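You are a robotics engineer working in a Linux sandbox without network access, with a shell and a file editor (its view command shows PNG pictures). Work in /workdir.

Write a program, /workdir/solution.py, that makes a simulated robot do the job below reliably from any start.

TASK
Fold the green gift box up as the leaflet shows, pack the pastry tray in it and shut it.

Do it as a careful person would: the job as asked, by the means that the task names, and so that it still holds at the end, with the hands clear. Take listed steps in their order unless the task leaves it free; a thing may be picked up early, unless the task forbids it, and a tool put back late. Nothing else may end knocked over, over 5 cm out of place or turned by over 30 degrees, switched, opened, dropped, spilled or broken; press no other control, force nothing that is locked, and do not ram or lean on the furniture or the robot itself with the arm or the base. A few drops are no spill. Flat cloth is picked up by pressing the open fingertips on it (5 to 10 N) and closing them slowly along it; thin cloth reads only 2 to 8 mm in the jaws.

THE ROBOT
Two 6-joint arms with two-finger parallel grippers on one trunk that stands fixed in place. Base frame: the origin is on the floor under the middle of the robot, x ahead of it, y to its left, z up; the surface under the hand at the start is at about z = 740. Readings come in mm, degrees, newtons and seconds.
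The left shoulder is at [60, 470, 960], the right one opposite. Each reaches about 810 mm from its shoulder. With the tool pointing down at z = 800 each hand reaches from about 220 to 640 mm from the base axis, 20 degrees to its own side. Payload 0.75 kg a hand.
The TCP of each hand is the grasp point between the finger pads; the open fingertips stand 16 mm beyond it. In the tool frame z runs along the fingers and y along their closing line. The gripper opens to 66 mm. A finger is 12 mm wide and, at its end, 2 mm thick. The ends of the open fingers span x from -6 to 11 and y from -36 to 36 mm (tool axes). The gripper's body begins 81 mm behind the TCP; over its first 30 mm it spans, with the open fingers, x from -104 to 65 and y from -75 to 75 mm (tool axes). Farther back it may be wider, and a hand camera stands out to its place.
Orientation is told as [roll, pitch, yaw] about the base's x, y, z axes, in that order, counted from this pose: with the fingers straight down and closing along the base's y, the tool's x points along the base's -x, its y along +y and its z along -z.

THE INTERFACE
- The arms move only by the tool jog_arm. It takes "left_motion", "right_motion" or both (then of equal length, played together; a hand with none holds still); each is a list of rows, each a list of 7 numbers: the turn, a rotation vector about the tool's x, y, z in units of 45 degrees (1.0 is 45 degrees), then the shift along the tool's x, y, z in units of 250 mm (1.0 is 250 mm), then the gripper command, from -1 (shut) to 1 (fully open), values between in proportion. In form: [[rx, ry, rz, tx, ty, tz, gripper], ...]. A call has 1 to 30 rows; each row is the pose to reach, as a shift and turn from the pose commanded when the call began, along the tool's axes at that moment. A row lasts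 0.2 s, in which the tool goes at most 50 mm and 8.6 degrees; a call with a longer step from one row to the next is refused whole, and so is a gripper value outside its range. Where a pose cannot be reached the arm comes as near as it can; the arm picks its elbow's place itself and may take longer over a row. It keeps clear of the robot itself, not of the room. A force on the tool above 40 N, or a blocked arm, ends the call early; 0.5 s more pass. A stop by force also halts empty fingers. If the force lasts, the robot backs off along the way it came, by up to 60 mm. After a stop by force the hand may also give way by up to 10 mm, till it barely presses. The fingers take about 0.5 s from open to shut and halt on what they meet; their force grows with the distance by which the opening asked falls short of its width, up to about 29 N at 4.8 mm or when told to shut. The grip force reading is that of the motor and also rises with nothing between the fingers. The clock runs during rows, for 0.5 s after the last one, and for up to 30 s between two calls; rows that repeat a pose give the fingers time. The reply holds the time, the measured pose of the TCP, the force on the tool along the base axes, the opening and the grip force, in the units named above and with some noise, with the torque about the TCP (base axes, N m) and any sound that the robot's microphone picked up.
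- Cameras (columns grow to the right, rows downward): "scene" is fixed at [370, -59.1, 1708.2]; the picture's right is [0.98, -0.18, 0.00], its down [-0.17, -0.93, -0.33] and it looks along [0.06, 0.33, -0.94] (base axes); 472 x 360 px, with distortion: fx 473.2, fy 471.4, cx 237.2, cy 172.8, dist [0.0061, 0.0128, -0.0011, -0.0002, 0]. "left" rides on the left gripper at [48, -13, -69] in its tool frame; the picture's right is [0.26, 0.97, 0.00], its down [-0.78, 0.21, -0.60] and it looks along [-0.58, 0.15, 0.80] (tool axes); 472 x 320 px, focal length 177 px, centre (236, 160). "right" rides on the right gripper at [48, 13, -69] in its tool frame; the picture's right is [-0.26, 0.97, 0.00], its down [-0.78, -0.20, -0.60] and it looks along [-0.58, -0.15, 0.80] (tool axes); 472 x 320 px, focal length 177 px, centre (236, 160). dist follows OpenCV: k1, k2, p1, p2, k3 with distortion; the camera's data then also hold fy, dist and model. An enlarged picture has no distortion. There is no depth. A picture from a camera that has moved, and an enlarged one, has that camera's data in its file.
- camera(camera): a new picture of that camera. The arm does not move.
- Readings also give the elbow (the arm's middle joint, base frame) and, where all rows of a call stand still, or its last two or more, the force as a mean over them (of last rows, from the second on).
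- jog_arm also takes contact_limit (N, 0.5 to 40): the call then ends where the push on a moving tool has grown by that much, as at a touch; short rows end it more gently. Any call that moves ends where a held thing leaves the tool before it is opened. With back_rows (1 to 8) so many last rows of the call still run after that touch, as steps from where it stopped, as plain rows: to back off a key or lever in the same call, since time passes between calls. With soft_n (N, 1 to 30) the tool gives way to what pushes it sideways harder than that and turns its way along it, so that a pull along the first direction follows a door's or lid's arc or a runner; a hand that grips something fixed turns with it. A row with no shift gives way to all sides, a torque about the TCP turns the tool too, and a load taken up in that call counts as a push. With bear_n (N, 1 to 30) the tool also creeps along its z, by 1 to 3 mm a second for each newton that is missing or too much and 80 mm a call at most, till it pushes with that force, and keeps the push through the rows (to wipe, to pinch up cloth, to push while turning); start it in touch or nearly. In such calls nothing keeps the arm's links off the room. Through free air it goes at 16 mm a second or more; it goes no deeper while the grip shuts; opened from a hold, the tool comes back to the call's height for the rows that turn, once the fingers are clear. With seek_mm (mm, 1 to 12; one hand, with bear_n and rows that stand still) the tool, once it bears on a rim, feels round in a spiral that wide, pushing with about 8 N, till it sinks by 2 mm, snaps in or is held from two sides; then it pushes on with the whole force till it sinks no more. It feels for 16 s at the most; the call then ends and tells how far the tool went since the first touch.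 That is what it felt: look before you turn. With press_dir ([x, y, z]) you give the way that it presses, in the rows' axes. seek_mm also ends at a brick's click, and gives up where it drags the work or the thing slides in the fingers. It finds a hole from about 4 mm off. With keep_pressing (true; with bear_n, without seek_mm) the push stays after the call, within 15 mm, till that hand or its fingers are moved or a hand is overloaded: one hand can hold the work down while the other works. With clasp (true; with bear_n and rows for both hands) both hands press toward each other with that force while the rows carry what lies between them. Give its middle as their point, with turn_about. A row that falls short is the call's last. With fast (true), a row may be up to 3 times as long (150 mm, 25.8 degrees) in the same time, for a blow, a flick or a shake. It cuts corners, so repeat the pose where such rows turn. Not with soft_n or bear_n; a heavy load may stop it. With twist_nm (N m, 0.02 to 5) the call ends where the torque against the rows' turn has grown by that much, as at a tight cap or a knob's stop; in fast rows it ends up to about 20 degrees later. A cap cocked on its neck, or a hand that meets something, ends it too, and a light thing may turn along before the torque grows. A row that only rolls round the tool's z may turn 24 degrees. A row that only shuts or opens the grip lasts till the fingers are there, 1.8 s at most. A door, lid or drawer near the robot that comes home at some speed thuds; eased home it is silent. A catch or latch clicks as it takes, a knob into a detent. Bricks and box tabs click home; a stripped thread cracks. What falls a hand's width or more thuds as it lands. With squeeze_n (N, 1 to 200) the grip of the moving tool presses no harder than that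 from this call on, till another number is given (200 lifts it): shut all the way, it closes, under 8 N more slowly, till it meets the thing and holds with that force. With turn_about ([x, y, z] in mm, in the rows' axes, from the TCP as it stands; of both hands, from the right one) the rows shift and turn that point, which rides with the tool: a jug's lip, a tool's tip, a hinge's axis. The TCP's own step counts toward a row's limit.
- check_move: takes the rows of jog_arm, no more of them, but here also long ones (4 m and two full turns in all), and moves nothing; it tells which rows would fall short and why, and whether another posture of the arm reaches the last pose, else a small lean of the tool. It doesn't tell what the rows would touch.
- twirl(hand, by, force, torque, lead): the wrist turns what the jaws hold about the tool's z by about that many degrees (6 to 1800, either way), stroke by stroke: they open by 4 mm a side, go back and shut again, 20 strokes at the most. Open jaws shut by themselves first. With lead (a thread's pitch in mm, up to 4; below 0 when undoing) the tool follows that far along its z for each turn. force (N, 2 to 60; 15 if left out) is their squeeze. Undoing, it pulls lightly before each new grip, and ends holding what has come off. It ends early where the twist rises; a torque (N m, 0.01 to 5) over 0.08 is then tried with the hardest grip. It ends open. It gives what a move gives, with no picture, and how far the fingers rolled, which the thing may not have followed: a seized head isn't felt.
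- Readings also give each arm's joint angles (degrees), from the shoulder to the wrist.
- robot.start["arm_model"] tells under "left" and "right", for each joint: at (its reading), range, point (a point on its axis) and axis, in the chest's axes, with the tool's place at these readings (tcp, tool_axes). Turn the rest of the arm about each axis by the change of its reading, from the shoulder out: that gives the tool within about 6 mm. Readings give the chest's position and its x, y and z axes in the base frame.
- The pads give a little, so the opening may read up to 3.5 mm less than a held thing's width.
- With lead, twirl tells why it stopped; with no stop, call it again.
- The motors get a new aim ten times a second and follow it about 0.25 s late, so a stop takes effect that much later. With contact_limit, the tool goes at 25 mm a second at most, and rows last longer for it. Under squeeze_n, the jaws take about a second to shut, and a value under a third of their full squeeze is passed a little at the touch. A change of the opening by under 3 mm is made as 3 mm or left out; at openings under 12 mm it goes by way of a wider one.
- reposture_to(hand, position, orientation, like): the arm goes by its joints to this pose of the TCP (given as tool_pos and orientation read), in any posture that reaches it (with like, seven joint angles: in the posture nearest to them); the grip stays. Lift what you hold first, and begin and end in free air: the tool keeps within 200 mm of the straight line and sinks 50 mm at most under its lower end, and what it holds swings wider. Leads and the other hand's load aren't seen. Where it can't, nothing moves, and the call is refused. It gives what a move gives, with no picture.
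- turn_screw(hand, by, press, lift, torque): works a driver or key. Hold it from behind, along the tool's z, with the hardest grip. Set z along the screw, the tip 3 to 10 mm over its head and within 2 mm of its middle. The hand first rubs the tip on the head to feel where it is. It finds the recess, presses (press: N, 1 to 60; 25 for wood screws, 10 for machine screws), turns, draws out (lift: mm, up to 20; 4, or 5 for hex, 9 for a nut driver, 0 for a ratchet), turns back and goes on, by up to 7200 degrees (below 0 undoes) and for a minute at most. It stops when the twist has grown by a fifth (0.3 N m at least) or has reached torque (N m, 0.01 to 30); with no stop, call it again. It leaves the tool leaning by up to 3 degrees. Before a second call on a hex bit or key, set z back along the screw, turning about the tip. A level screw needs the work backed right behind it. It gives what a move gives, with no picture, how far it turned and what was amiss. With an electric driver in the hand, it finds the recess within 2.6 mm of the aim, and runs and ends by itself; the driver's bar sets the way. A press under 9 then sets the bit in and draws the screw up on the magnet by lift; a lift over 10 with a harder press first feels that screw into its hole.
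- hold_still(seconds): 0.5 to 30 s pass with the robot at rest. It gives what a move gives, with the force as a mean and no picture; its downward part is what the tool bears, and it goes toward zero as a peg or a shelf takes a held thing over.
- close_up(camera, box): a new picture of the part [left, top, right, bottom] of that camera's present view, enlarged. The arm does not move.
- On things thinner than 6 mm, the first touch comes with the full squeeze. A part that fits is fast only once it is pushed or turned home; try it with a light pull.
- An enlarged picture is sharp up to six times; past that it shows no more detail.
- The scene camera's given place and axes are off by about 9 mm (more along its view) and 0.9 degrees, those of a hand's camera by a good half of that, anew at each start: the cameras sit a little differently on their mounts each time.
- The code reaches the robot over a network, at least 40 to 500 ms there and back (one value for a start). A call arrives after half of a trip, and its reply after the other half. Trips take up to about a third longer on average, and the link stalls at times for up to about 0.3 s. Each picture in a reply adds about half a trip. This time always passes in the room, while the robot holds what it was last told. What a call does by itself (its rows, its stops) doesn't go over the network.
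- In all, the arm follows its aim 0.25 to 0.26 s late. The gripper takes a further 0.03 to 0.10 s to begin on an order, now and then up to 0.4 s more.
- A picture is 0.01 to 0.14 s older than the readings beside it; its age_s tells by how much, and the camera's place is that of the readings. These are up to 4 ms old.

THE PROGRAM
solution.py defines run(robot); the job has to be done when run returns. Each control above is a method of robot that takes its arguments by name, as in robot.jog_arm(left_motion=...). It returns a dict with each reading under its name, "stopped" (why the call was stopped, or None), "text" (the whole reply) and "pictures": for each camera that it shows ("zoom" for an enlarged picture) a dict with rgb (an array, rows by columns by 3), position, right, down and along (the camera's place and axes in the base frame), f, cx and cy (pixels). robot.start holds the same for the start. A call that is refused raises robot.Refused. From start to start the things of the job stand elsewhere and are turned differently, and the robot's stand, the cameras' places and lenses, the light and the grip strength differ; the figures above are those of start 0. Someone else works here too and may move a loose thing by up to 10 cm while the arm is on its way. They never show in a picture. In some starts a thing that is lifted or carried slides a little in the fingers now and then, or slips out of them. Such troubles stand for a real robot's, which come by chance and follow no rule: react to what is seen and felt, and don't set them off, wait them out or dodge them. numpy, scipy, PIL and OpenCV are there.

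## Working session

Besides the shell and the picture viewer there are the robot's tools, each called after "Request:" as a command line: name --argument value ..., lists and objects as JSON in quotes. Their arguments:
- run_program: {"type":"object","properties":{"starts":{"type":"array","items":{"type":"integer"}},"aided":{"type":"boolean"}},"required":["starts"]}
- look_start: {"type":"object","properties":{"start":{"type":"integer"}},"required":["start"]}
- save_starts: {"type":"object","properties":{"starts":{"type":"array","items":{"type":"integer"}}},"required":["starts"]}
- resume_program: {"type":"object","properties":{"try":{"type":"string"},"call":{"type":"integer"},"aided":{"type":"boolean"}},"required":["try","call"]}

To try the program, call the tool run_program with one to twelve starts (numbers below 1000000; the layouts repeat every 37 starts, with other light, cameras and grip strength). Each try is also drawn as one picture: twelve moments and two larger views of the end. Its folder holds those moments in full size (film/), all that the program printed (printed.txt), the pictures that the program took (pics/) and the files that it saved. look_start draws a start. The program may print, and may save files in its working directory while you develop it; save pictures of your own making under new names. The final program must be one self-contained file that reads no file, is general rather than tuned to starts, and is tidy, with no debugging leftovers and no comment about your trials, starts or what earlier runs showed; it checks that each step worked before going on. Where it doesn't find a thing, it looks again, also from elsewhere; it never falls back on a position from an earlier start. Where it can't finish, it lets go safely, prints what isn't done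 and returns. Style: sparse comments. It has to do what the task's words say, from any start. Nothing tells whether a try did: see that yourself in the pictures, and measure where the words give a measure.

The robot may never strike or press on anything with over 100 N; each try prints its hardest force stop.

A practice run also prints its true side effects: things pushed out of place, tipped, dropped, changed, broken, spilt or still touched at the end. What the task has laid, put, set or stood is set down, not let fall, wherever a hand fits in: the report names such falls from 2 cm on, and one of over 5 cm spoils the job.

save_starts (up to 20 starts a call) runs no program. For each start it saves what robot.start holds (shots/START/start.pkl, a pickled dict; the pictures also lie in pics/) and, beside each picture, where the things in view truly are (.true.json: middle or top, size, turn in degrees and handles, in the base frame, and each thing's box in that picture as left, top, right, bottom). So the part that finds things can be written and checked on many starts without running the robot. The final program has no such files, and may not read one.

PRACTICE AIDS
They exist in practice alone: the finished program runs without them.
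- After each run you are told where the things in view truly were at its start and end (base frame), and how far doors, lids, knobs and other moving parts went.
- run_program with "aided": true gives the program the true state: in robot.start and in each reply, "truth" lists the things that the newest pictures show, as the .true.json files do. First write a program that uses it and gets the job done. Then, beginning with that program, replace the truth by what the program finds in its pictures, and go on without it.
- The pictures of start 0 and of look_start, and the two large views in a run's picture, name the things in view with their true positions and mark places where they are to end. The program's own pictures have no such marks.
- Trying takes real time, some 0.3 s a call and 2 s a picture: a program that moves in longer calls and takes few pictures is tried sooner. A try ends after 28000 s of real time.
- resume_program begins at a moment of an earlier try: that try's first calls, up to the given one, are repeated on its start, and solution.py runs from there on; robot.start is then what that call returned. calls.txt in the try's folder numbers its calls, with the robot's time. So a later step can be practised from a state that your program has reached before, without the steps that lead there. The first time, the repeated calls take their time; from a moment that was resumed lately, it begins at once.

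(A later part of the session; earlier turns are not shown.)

View /workdir/runs/075_start10008/film.png

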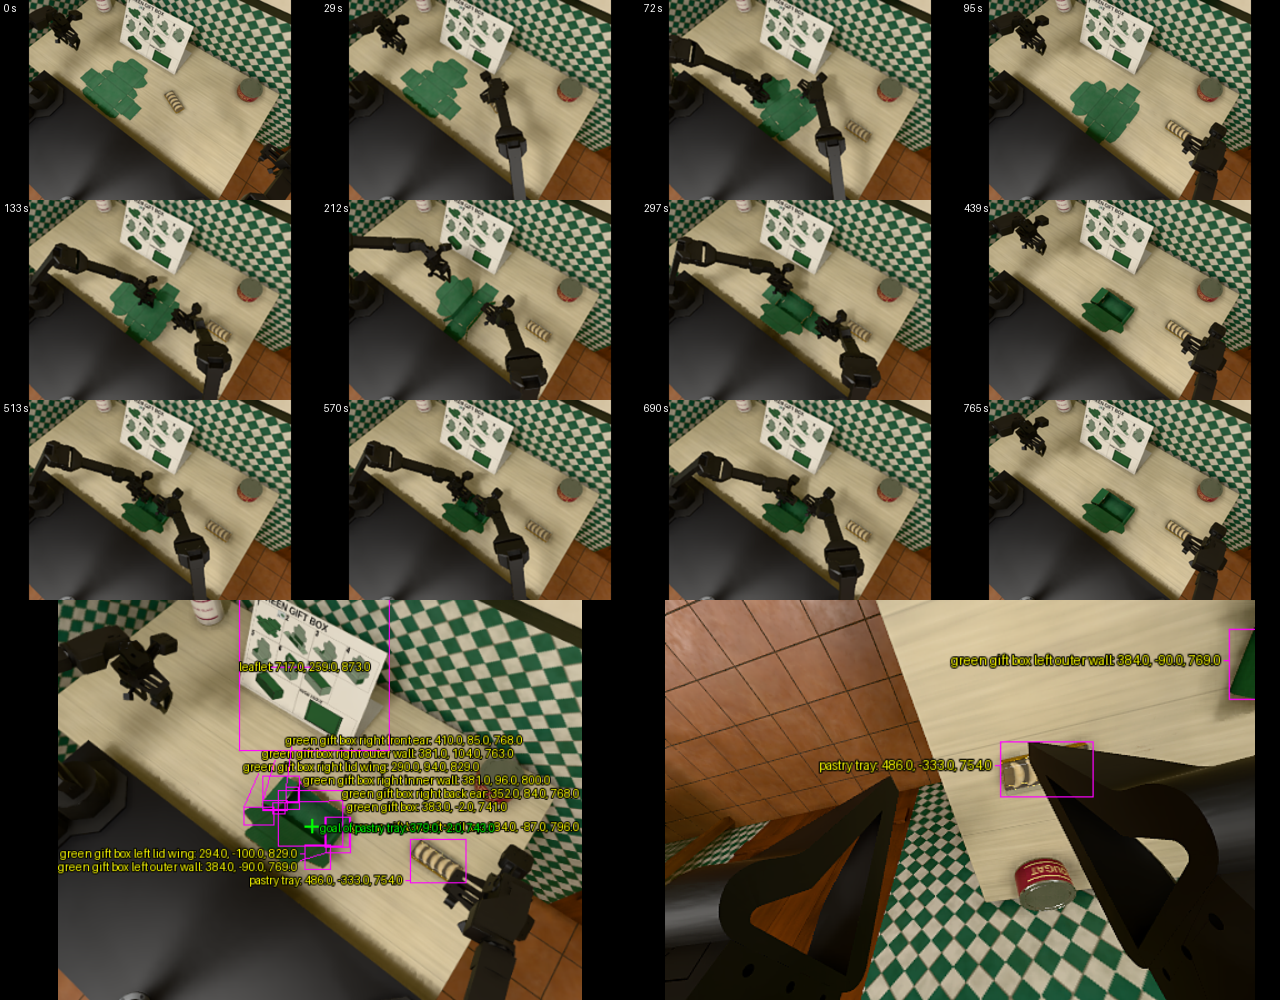

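View /workdir/runs/075_start10011/film.png

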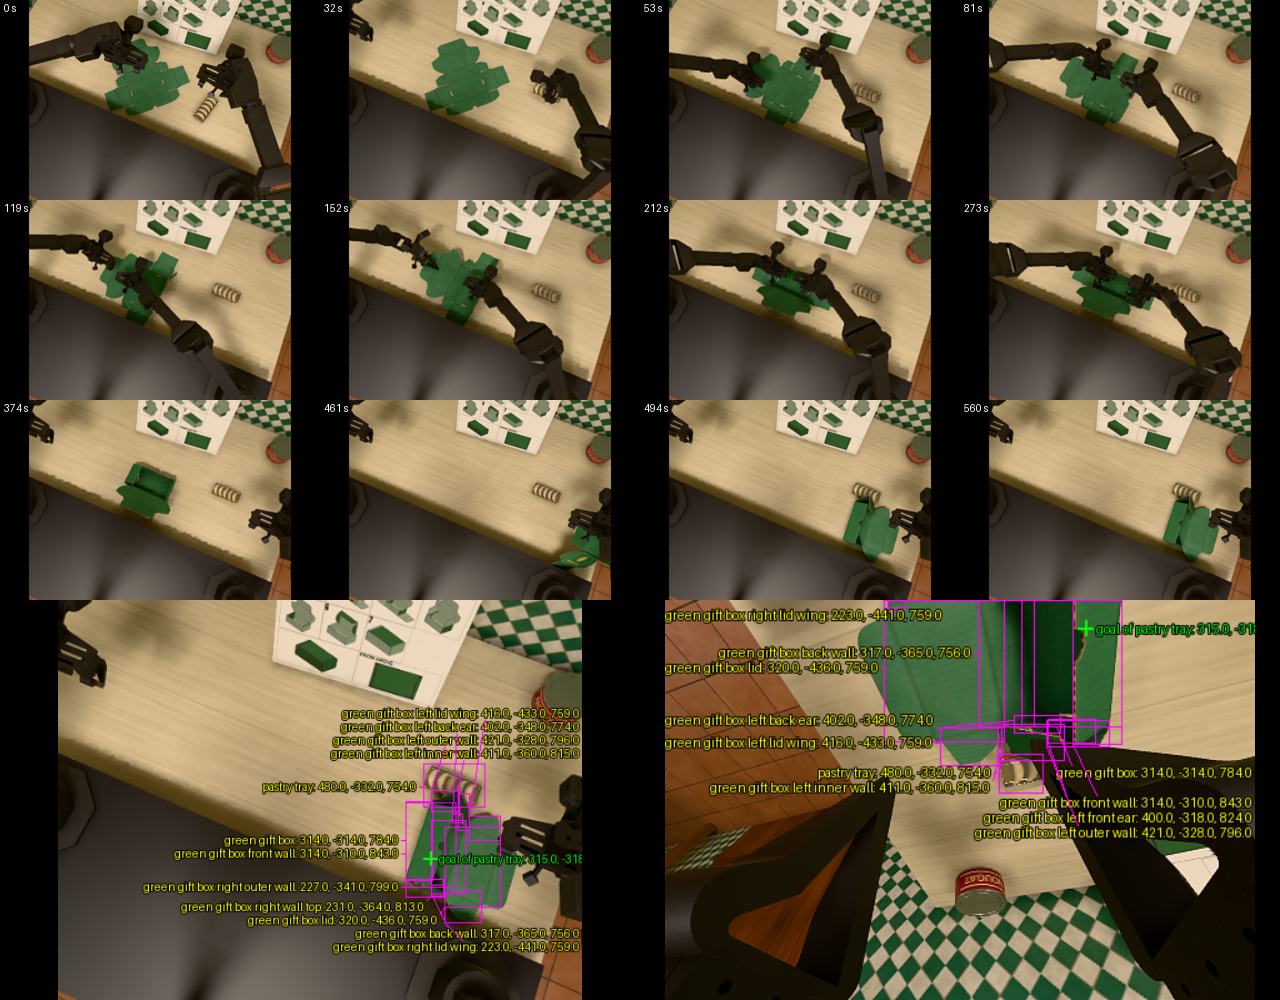

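```bash
cd /workdir; ls runs/075_start10008 runs/075_start10008/pics | head -30; wc -l runs/075_start10008/calls.txt; sed -n 1,12p runs/075_start10008/calls.txt | cut -c1-200; cat res.py; cat rp.py; cat sl; cat sm
```

```text
runs/075_start10008:
calls.txt
film
film.png
pics
printed.txt
solution.py

runs/075_start10008/pics:
000_left.json
000_left.png
000_right.json
000_right.png
000_scene.json
000_scene.png
004_scene.json
004_scene.png
005_zoom.json
005_zoom.png
007_zoom.json
007_zoom.png
009_zoom.json
009_zoom.png
010_left.json
010_left.png
011_right.json
011_right.png
014_zoom.json
014_zoom.png
015_left.json
469 runs/075_start10008/calls.txt
1 1.0 s reposture_to
2 2.2 s reposture_to
3 3.1 s jog_arm
4 3.2 s camera
5 3.5 s close_up
6 4.5 s jog_arm
7 4.6 s close_up
8 7.6 s jog_arm
9 7.7 s close_up
10 8.0 s camera
11 8.5 s camera
12 12.7 s jog_arm
import sys,pickle,glob,base64,zlib
run=glob.glob(f'runs/{sys.argv[1]}*')[0]; D=pickle.load(open(run+'/log.pkl','rb'))
t=float(sys.argv[2]) if len(sys.argv)>2 else 1e9
l=[x for x in D['log'] if x['r']['time']<=t+0.05][-1]
l=dict(l,start=D['start'],scene=D['scene'])
open('src/state.py','w').write('STATE = %r\n'%base64.b64encode(zlib.compress(pickle.dumps(l))))
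print(run,l['r']['time'],[x[:60] for x in open(run+'/calls.txt') if abs(float(x.split()[1])-l['r']['time'])<0.3])
"""Replay helper: calibrated views of a run."""
from dry import *
import json, os, glob
from PIL import Image
G['out']=lambda *a: None
def load(run):
    run=glob.glob(f'runs/{run}*')[0]
    D=pickle.load(open(run+'/log.pkl','rb'))
    calls=[l.split() for l in open(run+'/calls.txt')]
    shots=[float(c[1]) for c in calls if c[3] in('camera','close_up')]
    pics=sorted(p for p in glob.glob(run+'/pics/*.png') if not os.path.basename(p).startswith('000'))
    return run,D,list(zip(shots,pics)),len(shots)==len(pics)
def pic(p):
    d=json.load(open(p[:-4]+'.json')); d['rgb']=np.array(Image.open(p).convert('RGB')); return d
def job_at(run,D,t):
    l=[x for x in D['log'] if x['r']['time']<=t+0.01][-1]
    class R:
        class Refused(Exception): pass
    r=R(); r.start=dict(D['start']); r.start['pictures']={k:pic(run+f'/pics/000_{k}.png') for k in('scene','left','right')}
    job=Packing(r); s=l['state']
    for a in (job.left,job.right): vars(a).update(s['arms'][a.name])
    vars(job).update(s['job']); vars(job.eyes).update(s['eyes']); job.box.state.update(s['box'])
    return job,l
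def hand_view(job,p):
    name=p[:-4].split('_')[-1]
    job.robot.camera=lambda camera:{'pictures':{camera:pic(p)}}
    return job.eyes.hand(getattr(job,name))
def truth_after(D,t,name):
    for x in D['log']:
        if x['r']['time']>=t:
            for k in x['r'].get('truth') or []:
                if k['name']==name: return k
def truth_before(D,t,name):
    for x in D['log'][::-1]:
        if x['r']['time']<=t:
            for k in x['r'].get('truth') or []:
                if k['name']==name: return k
#!/bin/bash
d=$(ls -d /workdir/runs/${1}* | tail -1); echo $d; sed -E 's/ (LFe|LBe|RFe|RBe|Lo|Li|Ro|Ri|Lt|Rt)=[0-9]+//g' $d/log.txt | cut -c1-${2:-240}
#!/usr/bin/env python3
import sys,glob,re
for d in sorted(glob.glob('/workdir/runs/*'))[-int(sys.argv[1]):]:
    try: L=open(d+'/log.txt').read().split('\n')
    except Exception: print(d,'no log'); continue
    s=d.split('/')[-1]+':'; step=''
    for l in L:
        if l.startswith('##'): step=l.split()[1]
        elif '** FAILED' in l: s+=' [%s %s]'%(step,l.split('FAILED')[1].strip()[:60])
        elif l.startswith(('GAVE','DONE')): s+=' '+l
        elif 'Error' in l: s+=' ERR '+l[:100]
    print(s)
```

```bash
cd /workdir && cp solution.py solution_075.py && cat src/e.py && echo 'def script(job): chain(job, 0, 9)' > src/e.py && ./mk.sh e
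```

```text
def script(job):
    chain(job)
```

Request:
run_program --starts '[10008,10011]' --aided true

```text
start 10008: the program ran to its end; ended at 749 s after 458 calls; force stops 0; side effects: none; picture: runs/076_start10008/film.png
truly, at the start (base frame, mm): green gift box middle [312.0, 271.0, 741.0], turned -93.0 degrees; pastry tray middle [484.0, -54.0, 754.0], turned 67.0 degrees; green gift box inside top [316.0, 270.0, 743.0], turned -93.0 degrees; green gift box left inner wall middle [321.0, 447.0, 741.0], turned to -0.0 degrees (shut 90.0, open 0.0); green gift box left wall top middle [320.0, 417.0, 741.0], turned to -0.0 degrees (shut 90.0, open 0.0); green gift box left outer wall middle [318.0, 386.0, 741.0], turned to -0.0 degrees (shut 90.0, open 0.0); green gift box left back ear middle [395.0, 374.0, 741.0], turned to 0.0 degrees (shut 90.0, open 0.0); green gift box left front ear middle [240.0, 382.0, 741.0], turned to -0.0 degrees (shut 90.0, open 0.0); green gift box left lid wing middle [474.0, 359.0, 741.0], turned to 0.0 degrees (shut 90.0, open 0.0); green gift box back wall middle [391.0, 266.0, 741.0], turned to -0.0 degrees (shut 90.0, open 0.0); green gift box front wall middle [233.0, 275.0, 741.0], turned to 0.0 degrees (shut 90.0, open 0.0); green gift box lid middle [468.0, 262.0, 741.0], turned to -0.0 degrees (shut 90.0, open 0.0); green gift box tuck flap middle [542.0, 258.0, 741.0], turned to -0.0 degrees (shut 90.0, open 0.0); green gift box right back ear middle [384.0, 159.0, 741.0], turned to 0.0 degrees (shut 90.0, open 0.0); green gift box right outer wall middle [306.0, 155.0, 741.0], turned to -0.0 degrees (shut 90.0, open 0.0); green gift box right front ear middle [229.0, 167.0, 741.0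], turned to -0.0 degrees (shut 90.0, open 0.0)
truly, at the end (base frame, mm): green gift box middle [373.0, -12.0, 741.0], turned 87.0 degrees; pastry tray middle [486.0, -333.0, 754.0], turned 90.0 degrees; green gift box inside top [369.0, -12.0, 743.0], turned 87.0 degrees; green gift box left lid wing middle [278.0, -105.0, 829.0], turned to 0.1 degrees (shut 90.0, open 0.0); green gift box right lid wing middle [287.0, 89.0, 829.0], turned to 0.2 degrees (shut 90.0, open 0.0); green gift box right wall top middle [379.0, 110.0, 788.0], turned to 35.0 degrees (shut 90.0, open 0.0); green gift box left wall top middle [369.0, -97.0, 798.0], turned to 72.7 degrees (shut 90.0, open 0.0); green gift box left outer wall middle [369.0, -101.0, 769.0], turned to 89.8 degrees (shut 90.0, open 0.0); green gift box right inner wall middle [378.0, 85.0, 801.0], turned to 72.6 degrees (shut 90.0, open 0.0); green gift box left back ear middle [340.0, -96.0, 768.0], turned to 89.5 degrees (shut 90.0, open 0.0); green gift box left inner wall middle [370.0, -94.0, 772.0], turned to 106.3 degrees (shut 90.0, open 0.0); green gift box left front ear middle [399.0, -99.0, 768.0], turned to 89.5 degrees (shut 90.0, open 0.0); green gift box right outer wall middle [378.0, 93.0, 763.0], turned to 52.0 degrees (shut 90.0, open 0.0); green gift box right back ear middle [348.0, 76.0, 768.0], turned to 85.7 degrees (shut 90.0, open 0.0); green gift box right front ear middle [407.0, 72.0, 768.0], turned to 86.4 degrees (shut 90.0, open 0.0); leaflet middle [717.0, 259.0, 873.0], turned -89.0 degrees
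truly, parts that move: green gift box left inner wall turns from 90 (shut) to 0 (open) degrees: -0 at the start, -0.4 to 110.3 on the way, 106.3 at the end; green gift box left wall top turns from 90 (shut) to 0 (open) degrees: -0 at the start, -0.4 to 95.1 on the way, 72.7 at the end; green gift box left outer wall turns from 90 (shut) to 0 (open) degrees: -0 at the start, -0 to 90.4 on the way, 89.8 at the end; green gift box left back ear turns from 90 (shut) to 0 (open) degrees: 0 at the start, -66.9 to 154.9 on the way, 89.5 at the end; green gift box left front ear turns from 90 (shut) to 0 (open) degrees: -0 at the start, -61.4 to 159.1 on the way, 89.5 at the end; green gift box left lid wing turns from 90 (shut) to 0 (open) degrees: 0 at the start, 0 to 0.2 on the way, 0.1 at the end; green gift box back wall turns from 90 (shut) to 0 (open) degrees: -0 at the start, -0 to 159.1 on the way, 89.1 at the end; green gift box front wall turns from 90 (shut) to 0 (open) degrees: 0 at the start, 0 to 155.8 on the way, 89.1 at the end
Could not lock the right wall yet: the right outer panel stands at only 50 degrees
Could not lock the right wall yet: the right outer panel stands at only 50 degrees
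Could not lock the right wall yet: the right outer panel stands at only 50 degrees
Could not lock the right wall yet: the right outer panel stands at only 50 degrees
Could not lock the right wall yet: the right outer panel stands at only 50 degrees
Could not lock the right wall yet: the right outer panel stands at only 50 degrees
Could not lock the right wall yet: the right outer panel stands at only 50 degrees

start 10011: the program ran to its end; ended at 379 s after 237 calls; force stops 0; side effects: none; picture: runs/076_start10011/film.png
truly, at the start (base frame, mm): green gift box middle [355.0, 25.0, 741.0], turned -46.0 degrees; pastry tray middle [369.0, -268.0, 754.0], turned -14.0 degrees; green gift box inside top [358.0, 28.0, 743.0], turned -46.0 degrees; green gift box right front ear middle [374.0, -106.0, 741.0], turned to -0.0 degrees (shut 90.0, open 0.0); green gift box back wall middle [411.0, 80.0, 741.0], turned to -0.0 degrees (shut 90.0, open 0.0); green gift box left outer wall middle [274.0, 108.0, 741.0], turned to -0.0 degrees (shut 90.0, open 0.0); green gift box left back ear middle [335.0, 156.0, 741.0], turned to 0.0 degrees (shut 90.0, open 0.0); green gift box left wall top middle [252.0, 130.0, 741.0], turned to -0.0 degrees (shut 90.0, open 0.0); green gift box front wall middle [298.0, -30.0, 741.0], turned to 0.0 degrees (shut 90.0, open 0.0); green gift box right inner wall middle [478.0, -102.0, 741.0], turned to -0.0 degrees (shut 90.0, open 0.0); green gift box left front ear middle [224.0, 48.0, 741.0], turned to -0.0 degrees (shut 90.0, open 0.0); green gift box right wall top middle [457.0, -80.0, 741.0], turned to -0.0 degrees (shut 90.0, open 0.0); green gift box left inner wall middle [231.0, 152.0, 741.0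], turned to -0.0 degrees (shut 90.0, open 0.0); green gift box right outer wall middle [436.0, -58.0, 741.0], turned to -0.0 degrees (shut 90.0, open 0.0); green gift box lid middle [467.0, 134.0, 741.0], turned to -0.0 degrees (shut 90.0, open 0.0); green gift box left lid wing middle [400.0, 204.0, 741.0], turned to 0.0 degrees (shut 90.0, open 0.0)
truly, at the end (base frame, mm): green gift box middle [375.0, -1.0, 741.0], turned 89.0 degrees; pastry tray middle [479.0, -332.0, 754.0], turned 89.0 degrees; green gift box inside top [371.0, -1.0, 743.0], turned 89.0 degrees; green gift box right lid wing middle [287.0, 98.0, 830.0], turned to 0.3 degrees (shut 90.0, open 0.0); green gift box left lid wing middle [284.0, -96.0, 830.0], turned to 0.2 degrees (shut 90.0, open 0.0); green gift box left wall top middle [374.0, -86.0, 796.0], turned to 94.4 degrees (shut 90.0, open 0.0); green gift box right wall top middle [376.0, 85.0, 796.0], turned to 93.3 degrees (shut 90.0, open 0.0); green gift box left outer wall middle [373.0, -89.0, 769.0], turned to 89.5 degrees (shut 90.0, open 0.0); green gift box right outer wall middle [376.0, 88.0, 769.0], turned to 89.5 degrees (shut 90.0, open 0.0); green gift box left back ear middle [344.0, -85.0, 768.0], turned to 89.4 degrees (shut 90.0, open 0.0); green gift box left inner wall middle [374.0, -82.0, 769.0], turned to 84.9 degrees (shut 90.0, open 0.0); green gift box right inner wall middle [376.0, 81.0, 769.0], turned to 85.9 degrees (shut 90.0, open 0.0)
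truly, parts that move: green gift box right front ear turns from 90 (shut) to 0 (open) degrees: -0 at the start, -56.7 to 153.2 on the way, 89.4 at the end; green gift box back wall turns from 90 (shut) to 0 (open) degrees: -0 at the start, -0 to 160.6 on the way, 89.2 at the end; green gift box left outer wall turns from 90 (shut) to 0 (open) degrees: -0 at the start, -0 to 90.4 on the way, 89.5 at the end; green gift box left back ear turns from 90 (shut) to 0 (open) degrees: 0 at the start, -72 to 154 on the way, 89.4 at the end; green gift box left wall top turns from 90 (shut) to 0 (open) degrees: -0 at the start, -0 to 95.7 on the way, 94.4 at the end; green gift box front wall turns from 90 (shut) to 0 (open) degrees: 0 at the start, 0 to 154.3 on the way, 89.3 at the end; green gift box right inner wall turns from 90 (shut) to 0 (open) degrees: -0 at the start, -0.2 to 110.6 on the way, 85.9 at the end; green gift box left front ear turns from 90 (shut) to 0 (open) degrees: -0 at the start, -56.7 to 156.5 on the way, 89.4 at the end
```

```bash
cd /workdir; sed -n '/^## 7/,$p' runs/076_start10008/log.txt | sed -E 's/ tray [0-9,-]+ y-?[0-9]+ t[0-9]+//; s/ (LFe|LBe|RFe|RBe|lid|tuck)=-?[0-9]+//g' | cut -c1-230 | head -80
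```

```text
## 7 lock the left wall  t=296
298.4 look 0.96 0.96 | box 386,4,741 y180 t0 F=85 B=81 | est 383.7,3.1 y179.7 F=86 B=81
302.2 holding l[-11.7 -27.1   3.3] e[0.3 0.9 0. ] F[ 0  1 12] w0 | box 386,4,741 y180 t0 F=85 B=81
309.7 squared r[-2.9 69.4 46.6] e[-2.9 -0.6 -4.4] F[1 1 2] w38 | box 386,4,741 y180 t0 F=85 B=87
318.0 bearing r[-19.7 169.6   5.7] e[-1.7 -0.7 -0.4] F[ 8 16  6] w66 | box 386,5,741 y181 t0 Lo=1 F=85 B=86
320.8 pried r[-19.3 143.5  48.9] e[-1.3 -2.5 -2. ] F[-1  3 -3] w66 | box 386,7,741 y181 t0 Lt=24 Li=33 F=85 B=86
324.0 look 0.95 0.95 | box 386,7,741 y181 t0 Lt=7 Li=12 F=85 B=86 | est 383.5,6.7 y180.2 F=86 B=86 Li=9
331.1 rolled r[-5.5 74.8 17.3] e[-5.5  2.2  3. ] F[4 6 5] w34 | box 386,7,741 y181 t0 Lt=91 Li=56 Lo=90 F=84 B=86
335.6 pinched r[-2.1 80.  15.5] e[-2.1 -4.8  3.2] F[4 5 7] w8 | box 385,14,741 y180 t0 Lt=70 Ro=1 Li=110 Lo=90 F=84 B=86
   !!  ['heard: click']
339.0 borne r[-1.4 80.7  4.9] e[  0.7   0.8 -10.6] F[ 0  1 12] w10 | box 384,13,741 y180 t0 Lt=81 Li=99 Lo=90 F=86 B=88
345.9 look 0.91 0.91 | box 384,16,741 y181 t0 Lt=85 Li=94 Lo=90 F=88 B=88 | est 381.9,15.5 y180.0 F=89 B=89 Lo=90 Li=90
354.3 pressed r[-0.4 84.2 57.5] e[-0.4 -0.3  0.5] F[-1  0  7] w0 | box 384,16,742 y181 t0 Lt=95 Li=84 Lo=90 F=89 B=88
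358.6 look 0.96 0.96 | box 384,15,742 y180 t0 Lt=95 Li=84 Lo=90 | est 381.6,15.0 y179.8 F=89 B=89 Lo=90 Li=90
## 8 lock the right wall  t=359
362.4 look 0.92 0.92 | box 384,15,742 y180 t0 Lt=95 Li=84 Lo=90 F=89 B=88 | est 381.7,14.9 y179.8 F=89 B=89 Lo=90 Li=90
366.2 holding r[-8.  27.6  3.3] e[ 4.  -0.4  0. ] F[ 4  5 18] w0 | box 384,15,741 y180 t0 Lt=95 Li=84 Lo=90 F=89 B=88
369.6 bearing l[ -18.3 -168.6    6.3] e[-0.3  1.7  0.2] F[ 10 -15   7] w66 | box 384,15,741 y180 t0 Lt=95 Li=84 Lo=90 F=89 B=88
372.3 pried l[ -19.6 -149.    48.6] e[-1.6 -3.7 -1.2] F[ 3 -9  2] w66 | box 384,14,741 y180 t0 Lt=95 Rt=13 Ri=38 Li=84 Lo=90 F=89 B=88
375.5 look 0.94 0.94 | box 384,14,741 y180 t0 Lt=95 Ri=14 Li=84 Lo=90 F=89 B=88 | est 382.2,14.1 y179.5 F=89 B=89 Lo=90 Li=90 Ri=8
383.1 rolled l[ -1.4 -71.9  15.9] e[-1.4  0.6  1.6] F[ 6 -6  2] w35 | box 384,14,741 y180 t0 Lt=95 Rt=20 Ri=127 Ro=88 Li=84 Lo=90 F=88 B=88
387.6 pinched l[  1.6 -85.   10.5] e[ 1.6 -0.2 -1.8] F[ 6 -7  4] w8 | box 382,15,741 y180 t0 Lt=95 Rt=58 Ri=121 Ro=90 Li=84 Lo=90 F=88 B=89
391.0 borne l[  1.2 -85.4   3.7] e[-0.3 -0.4 -6.8] F[ 4 -5 15] w10 | box 382,15,741 y180 t0 Lt=95 Rt=60 Ri=119 Ro=90 Li=84 Lo=90 F=88 B=89
397.9 look 0.92 0.92 | box 383,11,741 y179 t0 Lt=95 Rt=32 Ri=73 Ro=52 Li=84 Lo=90 F=88 | est 380.5,10.8 y178.8 F=89 B=89 Lo=90 Li=90 Ro=50 Ri=50
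  ** FAILED the right outer panel stands at only 50 degrees
410.8 located | box 383,11,741 y179 t0 Lt=95 Rt=32 Ri=73 Ro=52 Li=84 Lo=90 | est 380.5,11.1 y178.9 F=89 B=89 Lo=90 Li=90 Ro=50 Ri=50
418.9 look 0.98 0.98 | box 383,11,741 y179 t0 Lt=95 Rt=32 Ri=73 Ro=52 Li=84 Lo=90 | est 380.6,10.8 y178.8 F=89 B=89 Lo=90 Li=90 Ro=48 Ri=55
426.4 look 0.90 0.90 | box 383,11,741 y179 t0 Lt=95 Rt=32 Ri=73 Ro=52 Li=84 Lo=90 F=88 B=89 | est 380.6,10.9 y178.8 F=89 B=89 Lo=90 Li=90 Ro=48 Ri=55
430.2 holding r[-8.5 30.8  3.3] e[3.5 2.8 0. ] F[ 3  4 18] w0 | box 383,11,741 y179 t0 Lt=95 Rt=32 Ri=73 Ro=52 Li=84 Lo=90 F=89 B=89
432.2 look 0.96 0.96 | box 383,11,741 y179 t0 Lt=95 Rt=32 Ri=73 Ro=51 Li=84 Lo=90 F=89 B=89 | est 380.6,10.8 y178.8 F=89 B=89 Lo=90 Li=90 Ro=48 Ri=52
439.8 rolled l[  1.  -72.7  11.9] e[ 1.  -0.1 -2.3] F[ 6 -7  4] w33 | box 383,11,741 y179 t0 Lt=95 Rt=45 Ri=107 Ro=88 Li=84 Lo=90 F=89 B=89
444.7 pinched l[  1.8 -82.   10.5] e[ 1.8  2.8 -1.8] F[ 6 -6  4] w8 | box 383,9,742 y180 t1 Lt=95 Rt=61 Ri=119 Ro=90 Li=84 Lo=90 F=89 B=89
448.2 borne l[  0.9 -81.6   3.8] e[-1.   0.4 -6.8] F[-3  2 16] w10 | box 383,8,741 y180 t0 Lt=95 Rt=61 Ri=119 Ro=90 Li=84 Lo=90 F=89 B=89
454.7 look 0.88 0.88 | box 381,3,741 y178 t0 Lt=95 Rt=34 Ri=73 Ro=52 Li=85 Lo=90 F=89 B=89 | est 378.7,2.7 y177.8 F=89 B=89 Lo=90 Li=90 Ro=50 Ri=50
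  ** FAILED the right outer panel stands at only 50 degrees
467.7 located | box 381,3,741 y178 t0 Lt=95 Rt=34 Ri=73 Ro=52 Li=85 Lo=90 | est 378.7,3.0 y177.9 F=89 B=89 Lo=90 Li=90 Ro=50 Ri=50
476.0 look 0.97 0.97 | box 381,3,741 y178 t0 Lt=95 Rt=34 Ri=73 Ro=52 Li=85 Lo=90 | est 378.9,2.9 y177.9 F=89 B=89 Lo=90 Li=90 Ro=49 Ri=53
483.8 look 0.89 0.89 | box 381,3,741 y178 t0 Lt=95 Rt=34 Ri=73 Ro=52 Li=85 Lo=90 F=89 B=89 | est 378.9,3.0 y177.9 F=89 B=89 Lo=90 Li=90 Ro=49 Ri=53
487.7 holding r[-10.1  27.9   3.1] e[ 1.9 -0.1 -0.1] F[ 0  0 13] w0 | box 381,3,741 y178 t0 Lt=95 Rt=34 Ri=73 Ro=52 Li=85 Lo=90 F=89 B=89
489.7 look 0.96 0.96 | box 381,3,741 y178 t0 Lt=95 Rt=34 Ri=73 Ro=52 Li=85 Lo=90 F=89 B=89 | est 378.6,2.6 y177.8 F=89 B=89 Lo=90 Li=90 Ro=49 Ri=52
496.9 rolled l[  1.6 -72.9  13.8] e[ 1.6 -0.3 -0.4] F[ 6 -6  3] w35 | box 381,2,741 y178 t0 Lt=95 Rt=45 Ri=106 Ro=87 Li=85 Lo=90 F=89 B=89
501.4 pinched l[  2.4 -81.9  11.5] e[ 2.4  2.9 -0.8] F[ 7 -8  3] w8 | box 380,1,742 y179 t1 Lt=95 Rt=61 Ri=119 Ro=90 Li=85 Lo=90 F=89 B=89
504.8 borne l[  2.7 -83.3   3.6] e[ 0.2 -1.4 -8. ] F[-4  2 16] w10 | box 380,1,741 y179 t0 Lt=95 Rt=60 Ri=119 Ro=90 Li=85 Lo=90 F=89 B=89
511.9 look 0.89 0.89 | box 377,1,741 y178 t0 Lt=95 Rt=34 Ri=73 Ro=52 Li=85 Lo=90 F=89 B=89 | est 374.8,1.8 y177.7 F=89 B=89 Lo=90 Li=90 Ro=50 Ri=60
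  ** FAILED the right outer panel stands at only 50 degrees
524.8 located | box 377,1,741 y178 t0 Lt=95 Rt=34 Ri=73 Ro=52 Li=85 Lo=90 | est 374.8,1.4 y177.5 F=89 B=89 Lo=90 Li=90 Ro=50 Ri=60
533.0 look 0.99 0.99 | box 377,1,741 y178 t0 Lt=95 Rt=34 Ri=73 Ro=52 Li=85 Lo=90 | est 374.7,1.1 y177.5 F=89 B=89 Lo=90 Li=90 Ro=48 Ri=57
540.2 look 0.88 0.88 | box 377,1,741 y178 t0 Lt=95 Rt=34 Ri=73 Ro=52 Li=85 Lo=90 F=89 B=89 | est 374.7,1.2 y177.5 F=89 B=89 Lo=90 Li=90 Ro=48 Ri=57
544.1 holding r[-7.3 27.3  3.4] e[ 4.7 -0.7  0.2] F[ 3  4 17] w0 | box 377,2,741 y178 t0 Lt=95 Rt=34 Ri=73 Ro=52 Li=85 Lo=90 F=89 B=89
546.1 look 0.96 0.96 | box 377,2,741 y178 t0 Lt=95 Rt=34 Ri=73 Ro=52 Li=85 Lo=90 F=89 B=89 | est 374.7,1.0 y177.4 F=89 B=89 Lo=90 Li=90 Ro=48 Ri=52
553.3 rolled l[ -0.1 -72.8  13.6] e[-0.1 -0.2 -0.6] F[ 5 -7  3] w34 | box 377,2,741 y178 t0 Lt=95 Rt=46 Ri=105 Ro=87 Li=85 Lo=90 F=89 B=89
558.2 pinched l[  3.1 -83.5  10. ] e[ 3.1  1.3 -2.3] F[ 6 -8  3] w8 | box 376,0,742 y179 t0 Lt=95 Rt=60 Ri=119 Ro=90 Li=85 Lo=90 F=89 B=89
561.7 borne l[  2.9 -84.7   4.1] e[-0.1 -1.2 -6. ] F[-1 -2 17] w10 | box 376,1,741 y179 t0 Lt=95 Rt=61 Ri=119 Ro=90 Li=85 Lo=90 F=89 B=89
568.1 look 0.92 0.92 | box 373,1,741 y177 t0 Lt=95 Rt=34 Ri=73 Ro=52 Li=85 Lo=90 F=89 B=89 | est 371.1,0.8 y176.9 F=89 B=89 Lo=90 Li=90 Ro=50 Ri=60
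  ** FAILED the right outer panel stands at only 50 degrees
581.0 located | box 373,1,741 y177 t0 Lt=95 Rt=34 Ri=73 Ro=52 Li=85 Lo=90 | est 371.0,0.7 y176.9 F=89 B=89 Lo=90 Li=90 Ro=50 Ri=60
589.1 look 0.99 0.99 | box 373,1,741 y177 t0 Lt=95 Rt=34 Ri=73 Ro=52 Li=85 Lo=90 | est 370.9,0.3 y176.8 F=89 B=89 Lo=90 Li=90 Ro=48 Ri=58
596.1 look 0.89 0.89 | box 373,1,741 y177 t0 Lt=95 Rt=34 Ri=73 Ro=52 Li=85 Lo=90 F=89 B=89 | est 370.9,0.3 y176.8 F=89 B=89 Lo=90 Li=90 Ro=48 Ri=58
599.9 holding r[-8.5 24.5  3.3] e[ 3.5 -3.5  0.1] F[-4 -8 12] w0 | box 373,0,741 y177 t0 Lt=95 Rt=34 Ri=73 Ro=52 Li=85 Lo=90 F=89 B=89
601.9 look 0.95 0.95 | box 373,0,741 y177 t0 Lt=95 Rt=34 Ri=73 Ro=52 Li=85 Lo=90 F=89 B=89 | est 370.5,-0.5 y176.7 F=89 B=89 Lo=90 Li=90 Ro=48 Ri=53
609.5 rolled l[  1.7 -72.5  12.2] e[ 1.7  0.1 -2. ] F[ 3 -5  3] w36 | box 372,-1,741 y178 t0 Lt=95 Rt=45 Ri=106 Ro=88 Li=85 Lo=90 F=89 B=89
613.9 pinched l[  1.1 -84.   10.5] e[ 1.1  0.8 -1.8] F[ 7 -7  3] w9 | box 374,-1,742 y178 t1 Lt=94 Rt=61 Ri=119 Ro=90 Li=85 Lo=90 F=89 B=89
617.4 borne l[  0.3 -84.4   8.5] e[-0.8 -0.4 -2. ] F[ 5 -7 21] w9 | box 374,-1,741 y178 t0 Lt=94 Rt=62 Ri=118 Ro=90 Li=85 Lo=90 F=89 B=89
623.9 look 0.90 0.90 | box 374,-3,741 y178 t0 Lt=94 Rt=35 Ri=73 Ro=52 Li=85 Lo=90 F=89 B=89 | est 371.1,-3.9 y176.7 F=89 B=89 Lo=90 Li=90 Ro=50 Ri=50
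  ** FAILED the right outer panel stands at only 50 degrees
636.5 located | box 374,-3,741 y178 t0 Lt=94 Rt=35 Ri=73 Ro=52 Li=85 Lo=90 | est 371.1,-3.4 y176.9 F=89 B=89 Lo=90 Li=90 Ro=50 Ri=50
644.5 look 0.97 0.97 | box 374,-3,741 y178 t0 Lt=94 Rt=35 Ri=73 Ro=52 Li=85 Lo=90 | est 371.4,-3.4 y176.9 F=89 B=89 Lo=90 Li=90 Ro=49 Ri=53
651.3 look 0.90 0.90 | box 374,-3,741 y178 t0 Lt=94 Rt=35 Ri=73 Ro=52 Li=85 Lo=90 F=89 B=89 | est 371.4,-3.3 y176.9 F=89 B=89 Lo=90 Li=90 Ro=49 Ri=53
655.2 holding r[-10.4  30.    3.3] e[ 1.6  2.  -0. ] F[ 1  3 19] w0 | box 374,-3,741 y178 t0 Lt=94 Rt=35 Ri=73 Ro=52 Li=85 Lo=90 F=89 B=89
657.2 look 0.93 0.93 | box 374,-3,741 y178 t0 Lt=94 Rt=35 Ri=73 Ro=52 Li=85 Lo=90 F=89 B=89 | est 371.3,-2.9 y176.9 F=89 B=89 Lo=90 Li=90 Ro=49 Ri=53
664.8 rolled l[  0.9 -73.2  12.9] e[ 0.9 -0.6 -1.4] F[ 4 -4  3] w36 | box 374,-3,741 y178 t0 Lt=94 Rt=46 Ri=105 Ro=87 Li=85 Lo=90 F=89 B=89
669.2 pinched l[  2.6 -82.6   9.6] e[ 2.6  2.2 -2.7] F[ 7 -7  2] w8 | box 373,-4,742 y178 t0 Lt=73 Rt=61 Ri=119 Ro=90 Li=106 Lo=90 F=89 B=89
673.2 borne l[  2.  -82.5   3.8] e[-0.6  0.1 -5.9] F[-4  3 17] w10 | box 373,-5,741 y178 t0 Lt=73 Rt=61 Ri=118 Ro=90 Li=106 Lo=90 F=89 B=89
680.1 look 0.85 0.85 | box 373,-7,741 y177 t0 Lt=73 Rt=35 Ri=73 Ro=52 Li=106 Lo=90 F=89 B=89 | est 370.6,-7.2 y176.9 F=89 B=89 Lo=90 Li=90 Ro=50 Ri=60
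  ** FAILED the right outer panel stands at only 50 degrees
692.7 located | box 373,-7,741 y177 t0 Lt=73 Rt=35 Ri=73 Ro=52 Li=106 Lo=90 | est 370.5,-7.5 y176.8 F=89 B=89 Lo=90 Li=90 Ro=50 Ri=60
700.9 look 0.99 0.99 | box 373,-7,741 y177 t0 Lt=73 Rt=35 Ri=73 Ro=52 Li=106 Lo=90 | est 370.5,-7.8 y176.8 F=89 B=89 Lo=90 Li=90 Ro=48 Ri=57
708.0 look 0.89 0.89 | box 373,-7,741 y177 t0 Lt=73 Rt=35 Ri=73 Ro=52 Li=106 Lo=90 F=89 B=89 | est 370.5,-7.7 y176.8 F=89 B=89 Lo=90 Li=90 Ro=48 Ri=57
711.8 holding r[-10.8  28.7   3.3] e[1.2 0.7 0. ] F[ 0  2 15] w0 | box 373,-7,741 y177 t0 Lt=73 Rt=35 Ri=73 Ro=52 Li=106 Lo=90 F=89 B=89
713.8 look 0.96 0.96 | box 373,-8,741 y177 t0 Lt=73 Rt=35 Ri=73 Ro=52 Li=106 Lo=90 F=89 B=89 | est 370.4,-8.2 y176.7 F=89 B=89 Lo=90 Li=90 Ro=48 Ri=53
```

```bash
cd /workdir && sed -n '/^## 7/,$p' runs/076_start10011/log.txt | sed -E 's/ tray [0-9,-]+ y-?[0-9]+ t[0-9]+//; s/ (LFe|LBe|RFe|RBe|lid|tuck)=-?[0-9]+//g' | cut -c1-230 | head -50
```

```text
## 7 lock the left wall  t=257
259.1 look 0.97 0.97 | box 377,5,741 y180 t0 F=84 B=82 | est 381.3,4.8 y179.6 F=84 B=82
262.8 holding l[-11.3 -28.4   3.1] e[ 0.7 -0.4 -0.2] F[ 4 -4 16] w0 | box 377,5,741 y180 t0 F=84 B=82
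270.7 squared r[-3.1 71.6 46.8] e[-3.1  1.6 -4.2] F[0 1 2] w38 | box 377,5,741 y180 t0 F=86 B=87
279.0 bearing r[-19.2 171.1   5.2] e[-1.2  0.8 -1. ] F[ 8 16  4] w65 | box 377,5,741 y180 t0 F=86 B=87
281.8 pried r[-19.8 147.1  52. ] e[-1.8 -0.  -0.5] F[ 1  8 -1] w64 | box 377,6,741 y180 t0 Lt=16 Li=42 F=86 B=87
285.0 look 0.97 0.97 | box 377,6,741 y180 t0 Lt=2 Li=16 F=86 B=87 | est 381.3,5.3 y179.8 F=87 B=87 Li=8
292.0 rolled r[-4.2 73.7 15.6] e[-4.2  1.1  1.3] F[4 6 6] w34 | box 377,6,741 y180 t0 Lt=95 Li=52 Lo=90 F=85 B=86
296.4 pinched r[-0.1 81.9 12.6] e[-0.1 -2.9  0.3] F[5 8 5] w9 | box 376,9,741 y180 t0 Lt=76 Li=105 Lo=90 F=85 B=86
   !!  ['heard: click']
300.3 borne r[ 1.1 82.6  3.3] e[ 1.2  0.7 -9.3] F[-3 -5 15] w10 | box 375,9,741 y180 t0 Lt=82 Li=99 Lo=90 F=88 B=88
307.1 look 0.90 0.90 | box 376,13,741 y180 t0 Lt=82 Li=98 Lo=90 F=88 B=88 | est 381.5,12.8 y179.3 F=89 B=89 Lo=90 Li=90
315.2 pressed r[-0.2 84.5 57.2] e[-0.2 -0.   0.2] F[2 3 7] w0 | box 376,13,742 y180 t0 Lt=95 Li=84 Lo=90 F=89 B=88
319.5 look 0.95 0.95 | box 376,13,742 y180 t0 Lt=95 Li=84 Lo=90 | est 380.3,12.5 y179.2 F=89 B=89 Lo=90 Li=90
## 8 lock the right wall  t=320
323.2 look 0.95 0.95 | box 376,13,742 y180 t0 Lt=95 Li=84 Lo=90 F=89 B=88 | est 380.4,12.4 y179.1 F=89 B=89 Lo=90 Li=90
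326.9 holding r[-10.1  26.2   2.8] e[ 1.9 -1.8 -0.4] F[ -8 -10  13] w0 | box 376,13,741 y180 t0 Lt=95 Li=84 Lo=90 F=89 B=88
330.3 bearing l[ -18.7 -168.     5.8] e[-0.7  2.3 -0.3] F[  7 -15   6] w66 | box 375,11,741 y180 t0 Lt=95 Li=84 Lo=90 F=89 B=88
332.9 pried l[ -21.7 -148.4   47.4] e[-3.7 -3.6 -1.8] F[ 0 -8  0] w66 | box 376,9,741 y179 t0 Lt=95 Rt=16 Ri=32 Li=84 Lo=90 F=89 B=88
336.3 look 0.94 0.94 | box 376,9,741 y179 t0 Lt=95 Rt=1 Ri=10 Li=84 Lo=90 F=89 B=88 | est 380.3,8.2 y178.4 F=89 B=89 Lo=90 Li=90 Ri=5
343.4 rolled l[ -2.9 -73.   16.1] e[-2.9 -0.4  1.8] F[ 4 -5  3] w34 | box 376,8,741 y179 t0 Lt=95 Rt=99 Ri=48 Ro=90 Li=84 Lo=90 F=88 B=89
347.8 pinched l[ -1.4 -79.3  16.6] e[-1.4  5.5  4.3] F[ 2 -1  9] w8 | box 375,3,741 y179 t0 Lt=94 Rt=70 Ri=111 Ro=90 Li=85 Lo=90 F=88 B=89
   !!  ['heard: click']
351.2 borne l[ -1.4 -79.4   5.8] e[  0.   -0.1 -10.7] F[-2  2 11] w10 | box 375,2,741 y179 t0 Lt=94 Rt=82 Ri=98 Ro=90 Li=85 Lo=90 F=89 B=89
357.6 look 0.71 0.71 | box 375,-1,741 y179 t0 Lt=94 Rt=82 Ri=97 Ro=90 Li=85 Lo=90 F=89 | est 380.3,-0.2 y178.9 F=89 B=89 Lo=90 Li=90 Ro=90 Ri=90
365.9 pressed l[  0.4 -83.9  58.1] e[0.4 0.6 1.1] F[ 1 -5  8] w0 | box 375,-1,741 y179 t0 Lt=94 Rt=93 Ri=86 Ro=90 Li=85 Lo=90 F=89
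370.1 look 0.95 0.95 | box 375,-1,741 y179 t0 Lt=94 Rt=93 Ri=86 Ro=90 Li=85 Lo=90 | est 379.0,-1.0 y178.8 F=89 B=89 Lo=90 Li=90 Ro=90 Ri=90
## 9 check the side walls  t=370
370.1 located | box 375,-1,741 y179 t0 Lt=94 Rt=93 Ri=86 Ro=90 Li=85 Lo=90 | est 379.0,-0.9 y178.8 F=89 B=89 Lo=90 Li=90 Ro=90 Ri=90
378.6 look 0.97 0.97 | box 375,-1,741 y179 t0 Lt=94 Rt=93 Ri=86 Ro=90 Li=85 Lo=90 | est 378.9,-1.4 y178.6 F=89 B=89 Lo=90 Li=90 Ro=90 Ri=90
DONE
```

```bash
cd /workdir && cat sv.py | head -30; cat mont.py; awk '$2>340 && $2<500 && $4!="jog_arm"' runs/075_start10011/calls.txt | tr '\n' ';'; ls runs/075_start10011/pics/*.png | tail -48 | xargs -n1 basename | tr '\n' ' '; awk '$2>400 && $2<465' runs/075_start10011/calls.txt | cut -c1-100
```

```text
"""sv.py RUN:t ... -> overlays of the kept views"""
from t8 import *
from PIL import Image
rows=[]
for a in sys.argv[1:]:
    r,t=a.split(':'); V=pickle.load(open(glob.glob(f'runs/{r}*/views.pkl')[0],'rb')); d=min(V,key=lambda d:abs(d['t']-float(t)))
    views=[View(v) for v in d['views']]; box=Box(0,0,0); box.state.update(d['state']); box.fit(views)
    tiles=[]
    for v in views:
        im=(255*(v.rgb/255)**0.75).astype(np.uint8).copy()
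        _,px,n=outline(v,box.frames())
        if len(px):
            i,o=v.sample(v.card,px[:,None]+np.array([[-4],[4]])*n[:,None]).T
            for p,a_,b in zip(px,i,o): cv2.circle(im,(int(p[0]),int(p[1])),1,(0,255,255) if a_>0 and b<0 else (255,0,0) if a_<0 or b>0 else (255,255,0),-1)
        k=min(472/im.shape[1],360/im.shape[0]); im=cv2.resize(im,None,fx=k,fy=k,interpolation=cv2.INTER_AREA)
        T=np.zeros((362,474,3),np.uint8); T[:im.shape[0],:im.shape[1]]=im; tiles.append(T)
        print(a,v.size,'%.2f'%agreement([v],box.frames()))
    while len(tiles)<3: tiles.append(tiles[0]*0)
    rows.append(np.hstack(tiles))
im=np.vstack(rows); Image.fromarray(im[:,:np.flatnonzero(im.any((0,2))).max()+1]).save('v/a.png')
import sys,glob,cv2,numpy as np,os
# usage: mont.py run cols scale [file prefixes...]
run=sorted(glob.glob(f'runs/{sys.argv[1]}*'))[-1] if sys.argv[1]!='last' else sorted(glob.glob('runs/*'))[-1]
cols=int(sys.argv[2]);sc=float(sys.argv[3])
fs=[]
for p in sys.argv[4:] or ['pics/*']:
    fs+=[f for f in sorted(glob.glob(run+'/'+(p if '/' in p else 'pics/'+p)+'*')) if f.endswith('png') and (not os.path.basename(f).startswith('000_') or '000' in p)]
ims=[]
for f in fs:
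    im=cv2.imread(f); im=(255*(im/255.)**0.7).astype(np.uint8)
    k=min(472/im.shape[1],360/im.shape[0])*sc
    im=cv2.resize(im,None,fx=k,fy=k,interpolation=cv2.INTER_CUBIC if k>1 else cv2.INTER_AREA)
    t=np.zeros((int(360*sc)+2,int(472*sc)+2,3),np.uint8);t[:im.shape[0],:im.shape[1]]=im
    cv2.putText(t,os.path.basename(f)[:-4],(3,14),0,0.5,(0,255,255),1);ims.append(t)
while len(ims)%cols: ims.append(ims[0]*0)
cv2.imwrite('v/a.png',np.vstack([np.hstack(ims[i:i+cols]) for i in range(0,len(ims),cols)]))
223 360.8 s camera;224 360.9 s camera;225 361.0 s close_up;232 373.7 s camera;233 373.9 s close_up;235 378.0 s camera;236 378.1 s camera;238 381.7 s close_up;240 389.1 s camera;241 389.3 s camera;242 389.4 s close_up;246 394.8 s camera;247 394.9 s close_up;257 416.6 s camera;258 416.7 s camera;259 416.9 s close_up;264 429.2 s close_up;269 433.8 s camera;271 436.6 s camera;274 441.7 s camera;276 444.3 s close_up;282 456.2 s reposture_to;284 460.7 s reposture_to;285 460.8 s camera;287 463.6 s camera;290 468.9 s camera;292 471.4 s close_up;294 475.6 s camera;295 475.8 s camera;297 479.6 s close_up;302 493.6 s camera;303 493.8 s close_up;305 498.2 s camera;306 498.4 s camera;236_right.png 237_left.png 238_zoom.png 247_left.png 248_zoom.png 259_left.png 260_right.png 261_zoom.png 269_scene.png 270_zoom.png 272_left.png 273_right.png 275_zoom.png 277_right.png 278_left.png 279_zoom.png 284_left.png 285_zoom.png 296_left.png 297_right.png 298_zoom.png 303_zoom.png 308_scene.png 310_left.png 313_right.png 315_zoom.png 325_scene.png 327_left.png 330_right.png 332_zoom.png 334_left.png 335_right.png 337_zoom.png 343_scene.png 344_zoom.png 346_left.png 347_right.png 349_zoom.png 354_scene.png 355_zoom.png 357_left.png 358_right.png 360_zoom.png 365_scene.png 366_zoom.png 368_left.png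 369_right.png 371_zoom.png 249 402.2 s jog_arm
250 404.6 s jog_arm
251 406.6 s jog_arm
252 407.8 s jog_arm
253 410.0 s jog_arm
254 413.6 s jog_arm
255 415.4 s jog_arm
256 416.5 s jog_arm
257 416.6 s camera
258 416.7 s camera
259 416.9 s close_up
260 419.6 s jog_arm
261 424.8 s jog_arm
262 426.0 s jog_arm
263 429.1 s jog_arm
264 429.2 s close_up
265 430.9 s jog_arm
266 432.1 s jog_arm
267 432.9 s jog_arm
268 433.7 s jog_arm
269 433.8 s camera
270 436.5 s jog_arm
271 436.6 s camera
272 438.9 s jog_arm
273 441.6 s jog_arm
274 441.7 s camera
275 444.1 s jog_arm
276 444.3 s close_up
277 448.4 s jog_arm
278 449.6 s jog_arm
279 451.4 s jog_arm
280 452.6 s jog_arm
281 455.4 s jog_arm
282 456.2 s reposture_to
283 459.9 s jog_arm
284 460.7 s reposture_to
285 460.8 s camera
286 463.6 s jog_arm
287 463.6 s camera
```

```bash
cd /workdir && python3 mont.py 075_start10011 4 0.72 259 260 261 270 277 278 285 296 297 298 303 308 310 313 315 325
```

```text
(no output)
```

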